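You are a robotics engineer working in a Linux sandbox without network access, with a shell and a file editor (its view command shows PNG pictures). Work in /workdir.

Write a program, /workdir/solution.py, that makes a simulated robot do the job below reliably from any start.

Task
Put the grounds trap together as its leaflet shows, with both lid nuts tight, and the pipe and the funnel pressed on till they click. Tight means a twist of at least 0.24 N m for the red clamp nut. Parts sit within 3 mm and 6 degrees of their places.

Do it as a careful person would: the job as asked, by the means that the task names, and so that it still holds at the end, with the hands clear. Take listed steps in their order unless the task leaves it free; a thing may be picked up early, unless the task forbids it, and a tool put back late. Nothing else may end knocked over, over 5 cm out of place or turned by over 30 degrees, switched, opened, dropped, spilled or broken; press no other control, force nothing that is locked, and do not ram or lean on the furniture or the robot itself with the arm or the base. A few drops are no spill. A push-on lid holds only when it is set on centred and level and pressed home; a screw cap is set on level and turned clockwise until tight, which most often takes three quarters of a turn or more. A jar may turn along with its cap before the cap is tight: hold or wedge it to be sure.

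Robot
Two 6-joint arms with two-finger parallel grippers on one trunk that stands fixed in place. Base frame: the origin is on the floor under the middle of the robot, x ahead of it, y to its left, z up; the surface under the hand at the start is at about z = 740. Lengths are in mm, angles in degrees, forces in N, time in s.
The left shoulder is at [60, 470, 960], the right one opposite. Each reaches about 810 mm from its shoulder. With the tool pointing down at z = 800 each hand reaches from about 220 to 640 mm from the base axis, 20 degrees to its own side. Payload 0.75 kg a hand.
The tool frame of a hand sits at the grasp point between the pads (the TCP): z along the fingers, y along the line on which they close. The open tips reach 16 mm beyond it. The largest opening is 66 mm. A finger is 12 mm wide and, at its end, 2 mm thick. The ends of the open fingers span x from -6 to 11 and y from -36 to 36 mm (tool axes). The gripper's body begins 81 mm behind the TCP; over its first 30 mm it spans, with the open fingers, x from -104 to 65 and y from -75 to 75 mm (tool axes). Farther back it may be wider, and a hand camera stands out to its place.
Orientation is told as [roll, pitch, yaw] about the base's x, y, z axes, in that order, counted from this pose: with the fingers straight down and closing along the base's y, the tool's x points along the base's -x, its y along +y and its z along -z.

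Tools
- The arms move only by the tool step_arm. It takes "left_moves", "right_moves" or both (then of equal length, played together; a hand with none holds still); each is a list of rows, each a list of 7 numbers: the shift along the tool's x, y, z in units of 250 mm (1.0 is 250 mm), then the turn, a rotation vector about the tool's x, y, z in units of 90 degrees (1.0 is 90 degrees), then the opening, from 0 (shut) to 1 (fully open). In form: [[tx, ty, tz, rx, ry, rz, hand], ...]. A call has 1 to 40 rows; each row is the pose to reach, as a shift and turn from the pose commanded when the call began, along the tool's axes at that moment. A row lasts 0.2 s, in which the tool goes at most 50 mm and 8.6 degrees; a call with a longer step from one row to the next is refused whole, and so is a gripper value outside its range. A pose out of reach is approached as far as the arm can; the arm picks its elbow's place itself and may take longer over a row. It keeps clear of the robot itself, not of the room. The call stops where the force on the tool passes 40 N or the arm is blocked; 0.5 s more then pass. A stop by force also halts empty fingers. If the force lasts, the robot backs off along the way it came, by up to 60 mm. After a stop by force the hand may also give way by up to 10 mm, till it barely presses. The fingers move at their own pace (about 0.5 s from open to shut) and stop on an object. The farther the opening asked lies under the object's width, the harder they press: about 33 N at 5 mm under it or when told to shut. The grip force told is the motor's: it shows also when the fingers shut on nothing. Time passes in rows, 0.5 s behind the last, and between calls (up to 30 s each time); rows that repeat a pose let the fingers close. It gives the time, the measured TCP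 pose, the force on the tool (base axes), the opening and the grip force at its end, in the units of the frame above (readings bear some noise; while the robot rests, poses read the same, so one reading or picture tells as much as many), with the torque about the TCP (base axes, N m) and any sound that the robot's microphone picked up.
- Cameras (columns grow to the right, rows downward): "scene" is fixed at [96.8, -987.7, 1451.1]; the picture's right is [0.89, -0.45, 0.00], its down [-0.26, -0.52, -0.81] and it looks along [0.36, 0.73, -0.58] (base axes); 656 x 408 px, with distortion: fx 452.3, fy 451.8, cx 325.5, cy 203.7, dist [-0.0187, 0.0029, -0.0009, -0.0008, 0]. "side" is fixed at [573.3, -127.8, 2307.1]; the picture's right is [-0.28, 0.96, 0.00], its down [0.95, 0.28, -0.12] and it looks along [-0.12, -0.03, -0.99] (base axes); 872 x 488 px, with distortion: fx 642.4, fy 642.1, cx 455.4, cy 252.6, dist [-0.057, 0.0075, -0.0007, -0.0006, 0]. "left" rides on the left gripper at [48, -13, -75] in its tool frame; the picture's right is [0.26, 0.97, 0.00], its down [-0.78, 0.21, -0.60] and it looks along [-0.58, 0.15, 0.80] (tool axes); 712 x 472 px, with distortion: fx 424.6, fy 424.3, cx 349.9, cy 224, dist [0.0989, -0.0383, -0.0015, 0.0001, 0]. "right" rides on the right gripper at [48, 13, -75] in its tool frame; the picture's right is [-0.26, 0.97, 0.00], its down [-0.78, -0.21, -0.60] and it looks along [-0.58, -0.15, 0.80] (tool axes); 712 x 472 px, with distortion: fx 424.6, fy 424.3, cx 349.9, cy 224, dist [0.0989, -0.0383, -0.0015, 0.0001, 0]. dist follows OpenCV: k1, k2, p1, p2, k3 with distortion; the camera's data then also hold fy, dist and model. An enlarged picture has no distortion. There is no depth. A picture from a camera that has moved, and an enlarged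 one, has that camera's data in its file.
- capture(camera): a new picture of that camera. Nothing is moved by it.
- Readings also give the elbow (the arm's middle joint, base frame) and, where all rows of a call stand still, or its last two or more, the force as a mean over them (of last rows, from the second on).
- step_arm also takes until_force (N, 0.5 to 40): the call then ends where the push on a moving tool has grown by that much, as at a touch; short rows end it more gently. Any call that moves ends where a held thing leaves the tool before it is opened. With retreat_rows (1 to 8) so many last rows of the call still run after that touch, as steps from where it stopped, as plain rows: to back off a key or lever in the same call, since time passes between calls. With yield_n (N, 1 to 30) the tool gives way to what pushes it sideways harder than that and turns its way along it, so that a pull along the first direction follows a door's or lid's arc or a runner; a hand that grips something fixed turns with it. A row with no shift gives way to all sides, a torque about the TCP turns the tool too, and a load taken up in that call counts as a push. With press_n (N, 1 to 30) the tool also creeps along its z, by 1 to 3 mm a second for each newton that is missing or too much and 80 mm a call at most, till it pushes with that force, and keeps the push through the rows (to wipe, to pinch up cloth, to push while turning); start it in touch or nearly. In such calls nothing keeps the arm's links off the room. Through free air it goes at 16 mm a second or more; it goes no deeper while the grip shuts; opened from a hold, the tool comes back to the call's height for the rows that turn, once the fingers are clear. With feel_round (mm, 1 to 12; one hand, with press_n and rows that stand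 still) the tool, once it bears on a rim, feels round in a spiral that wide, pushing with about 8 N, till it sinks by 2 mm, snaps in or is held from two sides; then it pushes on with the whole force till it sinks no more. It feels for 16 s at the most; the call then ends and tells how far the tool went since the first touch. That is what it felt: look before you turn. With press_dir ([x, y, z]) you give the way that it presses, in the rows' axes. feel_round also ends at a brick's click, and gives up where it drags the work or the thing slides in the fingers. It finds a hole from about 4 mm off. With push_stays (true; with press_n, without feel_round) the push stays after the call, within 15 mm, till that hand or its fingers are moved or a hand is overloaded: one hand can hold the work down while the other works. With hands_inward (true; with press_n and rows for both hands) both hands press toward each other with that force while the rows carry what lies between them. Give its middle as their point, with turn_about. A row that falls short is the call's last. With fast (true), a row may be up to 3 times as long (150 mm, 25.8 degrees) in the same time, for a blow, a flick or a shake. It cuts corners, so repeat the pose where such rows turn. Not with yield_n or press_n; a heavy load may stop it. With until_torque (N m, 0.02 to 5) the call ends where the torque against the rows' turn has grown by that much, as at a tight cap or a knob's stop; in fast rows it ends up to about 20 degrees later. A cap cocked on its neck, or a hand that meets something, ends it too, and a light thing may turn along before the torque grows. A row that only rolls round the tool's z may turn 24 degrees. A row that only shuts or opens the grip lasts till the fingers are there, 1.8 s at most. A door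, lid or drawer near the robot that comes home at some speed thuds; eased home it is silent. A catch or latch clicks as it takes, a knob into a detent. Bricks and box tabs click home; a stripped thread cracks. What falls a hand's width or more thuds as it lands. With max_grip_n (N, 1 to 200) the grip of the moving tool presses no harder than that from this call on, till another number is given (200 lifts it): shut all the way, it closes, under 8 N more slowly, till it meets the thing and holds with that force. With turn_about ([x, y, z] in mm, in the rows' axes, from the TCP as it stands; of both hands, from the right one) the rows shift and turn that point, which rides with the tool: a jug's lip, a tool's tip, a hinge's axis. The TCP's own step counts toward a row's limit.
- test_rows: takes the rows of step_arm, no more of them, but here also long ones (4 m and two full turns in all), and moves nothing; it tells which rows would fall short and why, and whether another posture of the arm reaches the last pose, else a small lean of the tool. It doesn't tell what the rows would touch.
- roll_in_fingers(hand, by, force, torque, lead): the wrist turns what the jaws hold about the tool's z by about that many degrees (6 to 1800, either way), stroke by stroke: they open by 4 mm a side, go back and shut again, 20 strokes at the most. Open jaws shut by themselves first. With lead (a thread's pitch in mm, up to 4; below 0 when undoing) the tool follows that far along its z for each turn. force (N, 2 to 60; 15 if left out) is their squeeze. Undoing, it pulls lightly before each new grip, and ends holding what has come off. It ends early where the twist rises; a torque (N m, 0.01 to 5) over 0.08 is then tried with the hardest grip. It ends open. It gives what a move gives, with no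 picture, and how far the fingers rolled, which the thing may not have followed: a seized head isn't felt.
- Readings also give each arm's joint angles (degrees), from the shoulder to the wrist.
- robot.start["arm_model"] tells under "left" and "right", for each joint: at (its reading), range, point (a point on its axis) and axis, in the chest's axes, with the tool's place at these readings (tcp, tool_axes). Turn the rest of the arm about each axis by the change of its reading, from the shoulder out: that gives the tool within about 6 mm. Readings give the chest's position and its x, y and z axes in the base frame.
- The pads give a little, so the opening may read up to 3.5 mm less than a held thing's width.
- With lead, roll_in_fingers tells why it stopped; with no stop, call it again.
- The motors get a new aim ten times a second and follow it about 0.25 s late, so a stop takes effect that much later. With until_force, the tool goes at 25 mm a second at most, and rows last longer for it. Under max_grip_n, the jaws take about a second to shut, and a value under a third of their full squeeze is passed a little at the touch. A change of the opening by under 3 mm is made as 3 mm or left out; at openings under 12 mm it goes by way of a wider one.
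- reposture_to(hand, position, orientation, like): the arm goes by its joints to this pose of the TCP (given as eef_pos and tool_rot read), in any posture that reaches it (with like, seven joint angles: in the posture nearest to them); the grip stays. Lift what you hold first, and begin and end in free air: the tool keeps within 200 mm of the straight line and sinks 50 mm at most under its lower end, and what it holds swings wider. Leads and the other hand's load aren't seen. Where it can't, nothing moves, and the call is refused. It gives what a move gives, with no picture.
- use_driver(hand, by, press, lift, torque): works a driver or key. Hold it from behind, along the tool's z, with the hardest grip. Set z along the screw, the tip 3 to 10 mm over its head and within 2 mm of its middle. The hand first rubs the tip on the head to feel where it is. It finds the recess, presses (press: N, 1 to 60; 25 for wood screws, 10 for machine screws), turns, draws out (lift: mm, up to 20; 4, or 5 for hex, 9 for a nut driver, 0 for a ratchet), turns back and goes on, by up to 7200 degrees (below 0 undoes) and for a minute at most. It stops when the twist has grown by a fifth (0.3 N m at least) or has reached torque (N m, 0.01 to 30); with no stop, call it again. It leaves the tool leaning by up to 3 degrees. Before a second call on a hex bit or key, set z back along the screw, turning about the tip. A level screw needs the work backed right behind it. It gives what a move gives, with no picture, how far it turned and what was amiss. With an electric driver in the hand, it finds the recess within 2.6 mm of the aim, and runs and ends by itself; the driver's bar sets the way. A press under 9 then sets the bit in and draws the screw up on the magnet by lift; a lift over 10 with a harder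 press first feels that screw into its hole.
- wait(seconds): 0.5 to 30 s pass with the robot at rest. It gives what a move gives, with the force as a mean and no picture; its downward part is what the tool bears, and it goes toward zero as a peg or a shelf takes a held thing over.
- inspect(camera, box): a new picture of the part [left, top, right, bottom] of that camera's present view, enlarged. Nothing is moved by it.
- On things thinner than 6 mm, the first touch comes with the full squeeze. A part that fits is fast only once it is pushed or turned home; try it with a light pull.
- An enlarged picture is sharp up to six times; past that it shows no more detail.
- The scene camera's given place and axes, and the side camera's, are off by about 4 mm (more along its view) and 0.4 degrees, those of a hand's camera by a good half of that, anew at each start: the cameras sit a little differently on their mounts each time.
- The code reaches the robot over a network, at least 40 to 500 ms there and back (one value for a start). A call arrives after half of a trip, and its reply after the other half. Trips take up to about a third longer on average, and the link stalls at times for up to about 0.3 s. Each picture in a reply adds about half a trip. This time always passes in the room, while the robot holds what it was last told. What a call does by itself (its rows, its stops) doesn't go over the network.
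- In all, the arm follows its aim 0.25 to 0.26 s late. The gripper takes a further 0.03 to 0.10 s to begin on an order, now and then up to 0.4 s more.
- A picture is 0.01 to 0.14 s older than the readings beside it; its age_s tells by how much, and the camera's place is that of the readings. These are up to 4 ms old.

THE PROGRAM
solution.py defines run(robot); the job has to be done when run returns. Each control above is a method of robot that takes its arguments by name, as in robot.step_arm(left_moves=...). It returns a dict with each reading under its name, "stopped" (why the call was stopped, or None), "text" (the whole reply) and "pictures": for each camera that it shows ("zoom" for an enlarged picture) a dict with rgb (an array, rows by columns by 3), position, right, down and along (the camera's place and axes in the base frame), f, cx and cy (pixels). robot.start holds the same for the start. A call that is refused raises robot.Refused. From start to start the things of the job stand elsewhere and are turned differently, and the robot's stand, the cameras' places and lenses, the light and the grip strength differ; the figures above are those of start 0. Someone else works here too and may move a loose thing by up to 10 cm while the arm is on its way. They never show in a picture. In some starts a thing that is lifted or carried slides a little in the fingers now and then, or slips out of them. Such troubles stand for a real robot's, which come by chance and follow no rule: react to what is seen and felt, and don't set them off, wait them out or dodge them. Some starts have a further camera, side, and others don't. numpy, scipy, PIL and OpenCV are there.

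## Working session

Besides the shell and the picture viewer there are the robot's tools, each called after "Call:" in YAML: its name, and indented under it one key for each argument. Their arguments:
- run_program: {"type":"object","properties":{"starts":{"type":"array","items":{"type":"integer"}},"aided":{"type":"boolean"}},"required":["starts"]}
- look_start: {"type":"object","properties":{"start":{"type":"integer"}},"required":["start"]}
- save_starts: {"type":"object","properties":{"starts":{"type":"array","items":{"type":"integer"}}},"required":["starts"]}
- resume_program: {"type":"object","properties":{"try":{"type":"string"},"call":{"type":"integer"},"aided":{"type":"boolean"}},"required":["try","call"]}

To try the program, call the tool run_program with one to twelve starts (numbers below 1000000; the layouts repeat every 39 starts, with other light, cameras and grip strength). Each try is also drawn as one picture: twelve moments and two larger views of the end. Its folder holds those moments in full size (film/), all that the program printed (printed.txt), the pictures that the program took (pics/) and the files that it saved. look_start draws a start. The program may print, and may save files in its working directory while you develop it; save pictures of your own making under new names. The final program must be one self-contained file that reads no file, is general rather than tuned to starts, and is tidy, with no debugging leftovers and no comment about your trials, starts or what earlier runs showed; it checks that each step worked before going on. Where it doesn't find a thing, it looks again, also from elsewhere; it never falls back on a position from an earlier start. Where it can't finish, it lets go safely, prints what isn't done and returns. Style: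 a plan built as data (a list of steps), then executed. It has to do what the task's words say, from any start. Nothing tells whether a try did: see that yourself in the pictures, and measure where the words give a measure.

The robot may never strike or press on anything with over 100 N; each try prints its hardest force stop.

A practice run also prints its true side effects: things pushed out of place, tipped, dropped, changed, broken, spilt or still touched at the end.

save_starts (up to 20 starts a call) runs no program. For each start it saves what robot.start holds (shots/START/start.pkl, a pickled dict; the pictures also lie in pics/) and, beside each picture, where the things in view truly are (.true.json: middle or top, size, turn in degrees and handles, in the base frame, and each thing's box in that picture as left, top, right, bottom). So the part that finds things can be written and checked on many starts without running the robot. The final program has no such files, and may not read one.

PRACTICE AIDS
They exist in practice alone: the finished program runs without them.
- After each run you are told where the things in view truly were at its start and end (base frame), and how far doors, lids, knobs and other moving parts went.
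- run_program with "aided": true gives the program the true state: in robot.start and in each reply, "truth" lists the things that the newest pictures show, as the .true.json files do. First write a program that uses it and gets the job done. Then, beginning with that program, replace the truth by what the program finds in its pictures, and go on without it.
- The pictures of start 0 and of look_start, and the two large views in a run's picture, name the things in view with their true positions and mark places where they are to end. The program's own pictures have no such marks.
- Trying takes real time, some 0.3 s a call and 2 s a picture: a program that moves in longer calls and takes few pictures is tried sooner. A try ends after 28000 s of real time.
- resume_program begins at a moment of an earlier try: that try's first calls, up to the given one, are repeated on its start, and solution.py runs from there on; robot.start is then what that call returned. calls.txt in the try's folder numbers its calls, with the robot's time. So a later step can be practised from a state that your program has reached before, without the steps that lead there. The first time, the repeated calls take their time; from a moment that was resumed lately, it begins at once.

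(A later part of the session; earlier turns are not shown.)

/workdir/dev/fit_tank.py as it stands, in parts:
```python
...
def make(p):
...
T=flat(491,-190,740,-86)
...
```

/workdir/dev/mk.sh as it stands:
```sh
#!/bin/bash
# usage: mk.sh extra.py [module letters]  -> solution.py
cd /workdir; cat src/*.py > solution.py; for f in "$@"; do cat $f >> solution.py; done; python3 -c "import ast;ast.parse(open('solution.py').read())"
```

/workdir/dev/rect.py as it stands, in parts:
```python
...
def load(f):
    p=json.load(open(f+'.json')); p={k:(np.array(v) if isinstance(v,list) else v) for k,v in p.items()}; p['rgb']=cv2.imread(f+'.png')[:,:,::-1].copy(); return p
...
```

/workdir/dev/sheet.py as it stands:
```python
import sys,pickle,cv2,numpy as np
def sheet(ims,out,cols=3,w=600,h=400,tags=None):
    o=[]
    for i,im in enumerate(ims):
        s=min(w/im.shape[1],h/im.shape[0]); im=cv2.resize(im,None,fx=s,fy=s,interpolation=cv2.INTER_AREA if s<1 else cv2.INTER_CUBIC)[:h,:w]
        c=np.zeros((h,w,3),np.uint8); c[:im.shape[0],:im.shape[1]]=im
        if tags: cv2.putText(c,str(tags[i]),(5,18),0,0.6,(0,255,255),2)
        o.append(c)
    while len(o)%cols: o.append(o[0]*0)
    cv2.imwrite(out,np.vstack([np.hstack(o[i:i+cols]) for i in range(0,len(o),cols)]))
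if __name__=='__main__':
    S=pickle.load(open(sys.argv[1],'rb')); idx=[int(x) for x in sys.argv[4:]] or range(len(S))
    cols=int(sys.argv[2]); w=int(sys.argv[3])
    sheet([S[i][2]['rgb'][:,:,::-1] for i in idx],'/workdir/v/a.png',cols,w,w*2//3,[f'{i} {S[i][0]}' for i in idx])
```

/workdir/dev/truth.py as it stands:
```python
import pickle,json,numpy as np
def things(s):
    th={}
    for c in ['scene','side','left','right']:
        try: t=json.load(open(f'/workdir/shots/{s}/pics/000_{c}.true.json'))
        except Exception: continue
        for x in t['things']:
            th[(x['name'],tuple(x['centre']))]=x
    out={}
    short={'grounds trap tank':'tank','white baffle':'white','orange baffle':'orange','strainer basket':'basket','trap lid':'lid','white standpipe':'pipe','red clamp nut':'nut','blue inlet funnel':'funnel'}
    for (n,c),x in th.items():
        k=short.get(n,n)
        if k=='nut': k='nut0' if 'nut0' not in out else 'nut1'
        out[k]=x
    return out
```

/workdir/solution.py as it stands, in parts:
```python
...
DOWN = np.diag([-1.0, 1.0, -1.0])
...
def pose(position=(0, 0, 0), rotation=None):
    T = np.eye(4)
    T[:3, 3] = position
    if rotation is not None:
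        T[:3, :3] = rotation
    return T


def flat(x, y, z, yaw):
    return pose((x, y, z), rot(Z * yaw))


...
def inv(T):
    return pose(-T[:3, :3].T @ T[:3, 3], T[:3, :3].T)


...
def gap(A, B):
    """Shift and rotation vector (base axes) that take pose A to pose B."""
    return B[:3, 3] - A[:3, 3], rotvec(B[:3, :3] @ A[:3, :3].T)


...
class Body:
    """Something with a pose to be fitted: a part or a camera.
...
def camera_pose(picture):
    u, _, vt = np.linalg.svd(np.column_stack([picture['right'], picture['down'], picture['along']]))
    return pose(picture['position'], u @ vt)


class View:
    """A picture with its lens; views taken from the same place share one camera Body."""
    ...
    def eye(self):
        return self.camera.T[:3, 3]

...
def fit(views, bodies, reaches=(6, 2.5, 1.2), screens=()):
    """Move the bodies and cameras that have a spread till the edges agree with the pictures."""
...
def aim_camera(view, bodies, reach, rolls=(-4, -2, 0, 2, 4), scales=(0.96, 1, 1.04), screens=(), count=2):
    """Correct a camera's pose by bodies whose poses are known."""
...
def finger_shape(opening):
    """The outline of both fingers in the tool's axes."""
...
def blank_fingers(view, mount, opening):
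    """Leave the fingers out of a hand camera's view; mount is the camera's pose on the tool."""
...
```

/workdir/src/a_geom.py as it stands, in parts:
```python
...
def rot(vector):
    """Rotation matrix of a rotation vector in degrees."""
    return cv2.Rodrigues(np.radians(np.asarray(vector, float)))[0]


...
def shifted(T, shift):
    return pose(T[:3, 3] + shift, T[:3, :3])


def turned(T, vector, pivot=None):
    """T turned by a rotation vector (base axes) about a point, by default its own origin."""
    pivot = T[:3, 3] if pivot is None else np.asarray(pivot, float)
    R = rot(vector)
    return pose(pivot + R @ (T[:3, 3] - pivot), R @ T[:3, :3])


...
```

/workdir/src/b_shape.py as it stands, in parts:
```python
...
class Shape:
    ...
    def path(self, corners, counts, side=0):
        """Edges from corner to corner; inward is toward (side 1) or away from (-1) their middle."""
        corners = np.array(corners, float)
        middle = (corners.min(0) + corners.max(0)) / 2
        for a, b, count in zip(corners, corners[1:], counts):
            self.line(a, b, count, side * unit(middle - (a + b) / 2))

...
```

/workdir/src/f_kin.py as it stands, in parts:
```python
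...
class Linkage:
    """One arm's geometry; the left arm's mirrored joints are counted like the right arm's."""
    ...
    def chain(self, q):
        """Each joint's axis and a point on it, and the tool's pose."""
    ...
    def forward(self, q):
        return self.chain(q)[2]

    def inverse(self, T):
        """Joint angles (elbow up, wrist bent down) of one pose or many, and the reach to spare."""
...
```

```bash
cd /workdir/dev
cat > kincal.py <<'E'
from lib import *
import fit_tank
np.set_printoptions(precision=2,suppress=True,linewidth=190,formatter={'float':lambda x:'%5.1f'%x})
P=dict(fit_tank.par); P.update(W=84.8,H=127,fl=3.6,le=171,lw=15.4,lz=127.1,lb=117,sx=156.4,sr=3.6,sz=143.8,x1=-15,x2=50.1,g=2.76,rt=4.1,ry=74.6,rz=119,dx=-24.3,dy=70.3,dz=36,px=99.4,pz=59.4,pr=14.2,pR=14.3,bz=36,t=2.3,pi=11.8)
TANK=fit_tank.make(P)
def tool_of(r,h): return pose(r[h+'_eef_pos'],Rotation.from_euler('xyz',r[h+'_tool_rot'],degrees=True).as_matrix()@DOWN)
if __name__=='__main__':
  res={}
  for s in (0,9,22):
    d=pickle.load(open(f'../runs/009_start{s}/cal.pkl','rb')); st=d['start']; t=things(s)['tank']; T=flat(*t['centre'][:2],740,t['yaw']); b=Body(T,None,TANK)
    for h in ('left','right'):
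        k=Linkage(st['arm_model'][h],st['chest position']); m0=inv(tool_of(st,h))@camera_pose(st['pictures'][h])
        cam=Body(m0,[2.5,2.5,2.5,.25,.25,.25]); fit([View(st['pictures'][h],cam)],[Body(np.eye(4),None,finger_shape(st[h+'_opening']))],(6,4,2,1)); mount=cam.T
        out=[]
        for hh,lg,tool,p,_ in d['hand']:
            if hh!=h: continue
            c0=camera_pose(p)@inv(m0)@mount; v=View(p,Body(c0,[10,10,10,4,4,4])); blank_fingers(v,mount,66)
            aim_camera(v,[b],70,rolls=(-6,-4,-2,0,2,4,6),count=3); true=v.camera.T@inv(mount); q=k.inverse(camera_pose(p)@inv(m0))[0]
            out.append((q,true,v.camera.match,v.camera.doubt,lg,v.camera.T))
            if s==9: print(h[0],q,'|',k.inverse(true)[0]-q,'|',np.r_[gap(k.forward(q),true)],round(v.camera.match,2))
        res[s,h]=(k,mount,out)
  pickle.dump({a:(k.__dict__,m,o) for a,(k,m,o) in res.items()},open('/tmp/kin.pkl','wb'))
E
python3 kincal.py
```

```text
l [-73.9  -1.0  87.2  17.6  61.9 -153.9] | [  0.2   0.1   0.3   0.3  -0.1   0.5] | [  2.2   1.0  -2.5   0.6  -0.4  -0.2] 0.7
l [-76.9  35.6  51.0  24.6  93.2 -98.2] | [  0.1   0.7  -0.7   0.5   0.7   0.5] | [  1.9   0.3  -1.7   0.8  -0.3  -0.1] 0.66
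l [-58.2  28.9  51.3  -8.2  96.2 -82.2] | [  0.0   0.2   0.2   0.5   0.1   0.4] | [  1.6   1.4  -3.3   0.7  -0.2  -0.3] 0.68
l [-76.9   5.5  70.6  15.4  92.5 -54.0] | [  0.2   0.4  -0.1   0.5   0.3   0.5] | [  2.9   0.8  -2.0   0.8  -0.4  -0.1] 0.65
l [-41.7  -8.3  92.6 -20.7  82.9 -35.1] | [ -0.3   0.5  -0.1   0.8   0.2   0.0] | [  0.8  -0.0  -3.1   0.9  -0.2  -0.3] 0.68
l [-48.3 -11.2 107.6 -18.4  72.2 -20.0] | [ -0.0   0.4  -0.2   0.7   0.4   0.3] | [  1.2   1.2  -2.6   0.9  -0.2  -0.5] 0.7
l [-33.6   0.1  98.9 -19.4  76.7  -3.9] | [ -0.1   0.5  -0.0   0.6   0.1   0.3] | [  0.9   1.1  -3.7   0.8   0.0  -0.5] 0.67
l [-28.5  -1.6  88.5 -14.2  93.9  35.4] | [ -0.2   0.2   0.2   0.7  -0.1   0.1] | [  0.6   0.9  -2.9   0.8  -0.1  -0.3] 0.67
l [ -4.0   3.7  84.6 -38.0  97.3  40.5] | [ -0.2   0.2   0.1   0.7  -0.1   0.4] | [  0.1   0.6  -3.3   0.7  -0.1  -0.5] 0.66
l [-68.7  25.4  63.1  34.9 108.7  56.1] | [  0.1   0.5  -0.2   0.6   0.2   0.3] | [  2.1   0.3  -1.3   0.7  -0.3  -0.0] 0.71
l [-36.9  26.1  64.5  -7.1  89.7  86.5] | [ -0.1   0.4  -0.1   0.7  -0.0   0.2] | [  1.4   0.7  -3.2   0.7  -0.2  -0.3] 0.69
l [-28.6  21.1  50.3  12.5 101.6  96.0] | [  0.0   0.4   0.1   0.5  -0.1   0.2] | [  1.9   0.9  -3.6   0.7   0.2  -0.0] 0.65
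r [ 27.3  11.3  81.1  11.4  63.1 -122.0] | [  0.6  -1.1   2.1  -1.0  -3.3   1.9] | [  0.6   2.1  -0.4   0.7  -1.8  -1.6] 0.62
r [ 23.1  31.5  38.5   8.2  96.8 -105.0] | [  0.6  -2.2   4.3  -1.1  -4.3   1.5] | [  1.4   2.5  -1.1   0.4  -2.0  -1.8] 0.61
r [ 34.5  25.8  65.4   2.9  79.1 -72.9] | [  0.8  -1.2   2.4  -1.2  -3.5   2.1] | [  0.2   3.6  -1.3   0.6  -2.2  -1.4] 0.6
r [ 20.2  43.4  39.4  38.9 102.4 -64.8] | [  0.5  -2.1   4.5  -1.2  -4.1   0.3] | [  0.4   3.1  -5.7  -0.6  -0.9  -2.4] 0.61
r [ 42.0  28.3  51.6  15.7 108.9 -44.3] | [  0.8  -1.1   2.2  -1.1  -3.2   1.7] | [ -0.4   4.8  -4.0   0.1  -1.9  -1.8] 0.6
r [ 52.9  19.2  72.1 -17.6  77.6 -37.8] | [  0.9  -0.7   1.5  -1.1  -2.7   2.3] | [ -1.6   6.3  -0.1   1.5  -1.9  -0.4] 0.61
r [ 48.8  28.5  56.1  -0.8  76.7 -36.3] | [  0.9  -1.3   2.7  -1.2  -3.6   2.1] | [ -2.0   5.1  -0.6   1.4  -1.8  -1.1] 0.57
r [ 51.2  18.9  58.5  10.8  91.6 -18.4] | [  1.1  -1.0   2.1  -1.2  -3.2   2.1] | [ -2.1   5.9  -1.9   1.0  -1.5  -1.8] 0.62
r [ 71.2  19.1  64.2  -8.2  82.9  -4.8] | [  1.1  -0.6   1.5  -1.0  -2.8   2.4] | [ -4.5   6.4  -0.8   1.9  -1.1  -0.9] 0.65
r [ 47.4 -11.7  93.4   3.4  75.1   9.8] | [  1.3  -0.9   1.2  -1.3  -2.4   2.6] | [ -1.8   4.3   1.0   1.3  -1.5  -1.4] 0.63
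r [ 77.6  -0.7  79.5 -16.2  82.1  79.5] | [  1.4  -0.1   0.4  -1.0  -2.0   2.5] | [ -5.4   7.8   1.5   2.2  -0.7  -0.5] 0.63
r [ 46.9  29.3  57.2  24.1  73.0  97.1] | [  1.0  -0.9   2.0  -1.0  -3.4   1.7] | [ -1.5   5.5  -1.7   0.7  -1.1  -1.9] 0.68
```

```bash
cd /workdir/dev; cat > /tmp/t.py <<'E'
import sys; sys.path.insert(0,'/workdir/dev')
from lib import *
from scipy.optimize import least_squares
np.set_printoptions(suppress=True,linewidth=190,formatter={'float':lambda x:'%5.2f'%x})
R=pickle.load(open('/tmp/kin.pkl','rb'))
def grav(k,q):
    ax,pt,T=k.chain(q); cs=[((pt[1]+pt[2])/2,.8,1),((pt[2]+pt[3])/2,.7,2),(pt[3]+110*T[:3,2],1.0,5)]
    return np.array([sum(m*9.8e-3*np.cross(c-pt[j],-Z)@ax[j] for c,m,last in cs if j<=last) for j in range(6)])
groups={'off':6,'sag':4,'tool':6,'base':6,'len':2}
def model(k,q,P):
    g=grav(k,q); qq=q+P['off']+np.r_[0,P['sag'][0]*g[1]/4,P['sag'][1]*g[2]/3,P['sag'][2]*g[3]*2,P['sag'][3]*g[4]*2,0]
    u,f=k.upper,k.fore; k.upper+=P['len'][0]*3; k.fore+=P['len'][1]*3; T=k.forward(qq); k.upper,k.fore=u,f
    T=T@pose(P['tool'][:3]*3,rot(P['tool'][3:])); return shifted(turned(T,P['base'][3:],k.shoulder),P['base'][:3]*3)
for use in (['off'],['off','sag'],['off','tool'],['off','sag','tool'],['off','sag','tool','base'],['off','sag','tool','base','len']):
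  print(use)
  for key,(kd,mount,out) in R.items():
    k=Linkage.__new__(Linkage); k.__dict__=dict(kd); out=[o for o in out if o[2]>.5]
    def un(x):
        P={g:np.zeros(n) for g,n in groups.items()}; i=0
        for g in use: P[g]=x[i:i+groups[g]]; i+=groups[g]
        return P
    def res(x): 
        P=un(x); r=[np.r_[gap(model(k,o[0],P)@mount,o[5])]*[1,1,1,6,6,6] for o in out]; return np.r_[np.ravel(r),x*.4]
    s=least_squares(res,np.zeros(sum(groups[g] for g in use))); r=s.fun[:6*len(out)].reshape(-1,6)
    print('  ',key[0],key[1][0],len(out),'%.2f mm %.2f deg'%(np.sqrt((r[:,:3]**2).mean()),np.sqrt((r[:,3:]**2).mean())/6),*([un(s.x)[g] for g in use] if len(use)==3 else []))
E
python3 /tmp/t.py
```

```text
['off']
   0 l 12 1.71 mm 0.37 deg
   0 r 12 1.85 mm 0.24 deg
   9 l 12 0.63 mm 0.11 deg
   9 r 12 1.75 mm 0.16 deg
   22 l 12 0.80 mm 0.13 deg
   22 r 12 1.32 mm 0.15 deg
['off', 'sag']
   0 l 12 1.39 mm 0.31 deg
   0 r 12 1.89 mm 0.22 deg
   9 l 12 0.64 mm 0.11 deg
   9 r 12 1.64 mm 0.17 deg
   22 l 12 0.84 mm 0.12 deg
   22 r 12 1.19 mm 0.16 deg
['off', 'tool']
   0 l 12 1.49 mm 0.27 deg
   0 r 12 1.73 mm 0.22 deg
   9 l 12 0.52 mm 0.06 deg
   9 r 12 1.22 mm 0.13 deg
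   22 l 12 0.68 mm 0.11 deg
   22 r 12 1.16 mm 0.09 deg
['off', 'sag', 'tool']
   0 l 12 1.19 mm 0.23 deg [ 1.63 -2.09  4.64 -3.37  0.59  3.45] [ 0.80 -3.01  0.00  0.70] [ 0.57  0.49  0.85  0.28 -0.02  3.45]
   0 r 12 1.76 mm 0.21 deg [ 1.50 -0.01  0.07 -2.69 -1.32  1.48] [-0.00  0.37  0.02  0.27] [-0.14  0.45  0.06 -0.14  0.02  1.48]
   9 l 12 0.51 mm 0.06 deg [-0.02  0.24 -0.00  0.55  0.35  0.15] [ 0.04 -0.15  0.02  0.05] [-0.10  0.13  0.52 -0.14  0.08  0.15]
   9 r 12 1.10 mm 0.13 deg [ 0.77 -0.95  1.47 -0.90 -2.80  0.95] [ 0.21 -0.16  0.13  0.05] [ 0.53  0.63 -0.01  0.13  0.11  0.95]
   22 l 12 0.69 mm 0.09 deg [-0.45  0.67 -1.60  1.69  1.16  0.29] [ 0.02  0.56  0.25 -0.00] [-0.31  0.12  0.83 -0.10 -0.10  0.29]
   22 r 12 1.02 mm 0.10 deg [-0.37 -0.87  0.53  0.87 -0.93  1.35] [ 0.24  0.31  0.09 -0.00] [-0.12  0.55  0.14 -0.21  0.07  1.35]
['off', 'sag', 'tool', 'base']
   0 l 12 0.39 mm 0.07 deg
   0 r 12 0.56 mm 0.07 deg
   9 l 12 0.45 mm 0.06 deg
   9 r 12 0.33 mm 0.06 deg
   22 l 12 0.51 mm 0.08 deg
   22 r 12 0.50 mm 0.07 deg
['off', 'sag', 'tool', 'base', 'len']
   0 l 12 0.37 mm 0.07 deg
   0 r 12 0.55 mm 0.07 deg
   9 l 12 0.43 mm 0.06 deg
   9 r 12 0.33 mm 0.06 deg
   22 l 12 0.50 mm 0.08 deg
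   22 r 12 0.48 mm 0.07 deg
```

```bash
cd /workdir && ls -la . src dev runs | head -120 && wc -l src/*.py dev/*.py
```

```text
.:
total 72
drwxr-xr-x  9 agent agent  4096 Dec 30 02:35 .
drwxr-xr-x 22 root  root   4096 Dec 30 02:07 ..
drwxr-xr-x  2 agent agent  4096 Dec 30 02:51 dev
drwxr-xr-x  2 agent agent  4096 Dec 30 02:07 pics
drwxr-xr-x 16 agent agent  4096 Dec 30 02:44 runs
drwxr-xr-x 42 agent agent  4096 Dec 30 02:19 shots
-rw-r--r--  1 agent agent 28869 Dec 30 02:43 solution.py
drwxr-xr-x  2 agent agent  4096 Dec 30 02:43 src
drwxr-xr-x  3 agent agent  4096 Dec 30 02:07 start0
drwxr-xr-x  2 agent agent  4096 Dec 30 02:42 v

dev:
total 48
drwxr-xr-x 2 agent agent 4096 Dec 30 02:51 .
drwxr-xr-x 9 agent agent 4096 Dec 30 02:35 ..
-rw-r--r-- 1 agent agent 1941 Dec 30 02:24 base0.py
-rw-r--r-- 1 agent agent 1982 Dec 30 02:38 fit_finger.py
-rw-r--r-- 1 agent agent 3275 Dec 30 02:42 fit_parts.py
-rw-r--r-- 1 agent agent 2814 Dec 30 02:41 fit_tank.py
-rw-r--r-- 1 agent agent 1667 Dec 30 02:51 kincal.py
-rw-r--r-- 1 agent agent 2619 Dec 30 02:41 lib.py
-rwxr-xr-x 1 agent agent  219 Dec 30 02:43 mk.sh
-rw-r--r-- 1 agent agent 1171 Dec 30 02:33 rect.py
-rw-r--r-- 1 agent agent  836 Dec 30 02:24 sheet.py
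-rw-r--r-- 1 agent agent  662 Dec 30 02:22 truth.py

runs:
total 64
drwxr-xr-x 16 agent agent 4096 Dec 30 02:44 .
drwxr-xr-x  9 agent agent 4096 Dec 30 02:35 ..
drwxr-xr-x  4 agent agent 4096 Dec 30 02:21 003_start0
drwxr-xr-x  4 agent agent 4096 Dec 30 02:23 004_start0
drwxr-xr-x  4 agent agent 4096 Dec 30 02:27 005_start0
drwxr-xr-x  4 agent agent 4096 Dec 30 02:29 006_start0
drwxr-xr-x  4 agent agent 4096 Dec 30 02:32 007_start0
drwxr-xr-x  4 agent agent 4096 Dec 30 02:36 008_start0
drwxr-xr-x  4 agent agent 4096 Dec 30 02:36 008_start1
drwxr-xr-x  4 agent agent 4096 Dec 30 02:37 008_start2
drwxr-xr-x  4 agent agent 4096 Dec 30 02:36 008_start3
drwxr-xr-x  4 agent agent 4096 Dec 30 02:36 008_start4
drwxr-xr-x  4 agent agent 4096 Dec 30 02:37 008_start5
drwxr-xr-x  4 agent agent 4096 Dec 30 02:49 009_start0
drwxr-xr-x  4 agent agent 4096 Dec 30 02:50 009_start22
drwxr-xr-x  4 agent agent 4096 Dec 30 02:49 009_start9

src:
total 44
drwxr-xr-x 2 agent agent  4096 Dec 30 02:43 .
drwxr-xr-x 9 agent agent  4096 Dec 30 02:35 ..
-rw-r--r-- 1 agent agent  2225 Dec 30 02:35 a_geom.py
-rw-r--r-- 1 agent agent  4617 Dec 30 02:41 b_shape.py
-rw-r--r-- 1 agent agent 14465 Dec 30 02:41 d_vision.py
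-rw-r--r-- 1 agent agent  1121 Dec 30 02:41 e_fingers.py
-rw-r--r-- 1 agent agent  3099 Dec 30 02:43 f_kin.py
   88 src/a_geom.py
   90 src/b_shape.py
  275 src/d_vision.py
   23 src/e_fingers.py
   57 src/f_kin.py
   33 dev/base0.py
   36 dev/fit_finger.py
   55 dev/fit_parts.py
   43 dev/fit_tank.py
   22 dev/kincal.py
   43 dev/lib.py
   19 dev/rect.py
   14 dev/sheet.py
   15 dev/truth.py
  813 total
```

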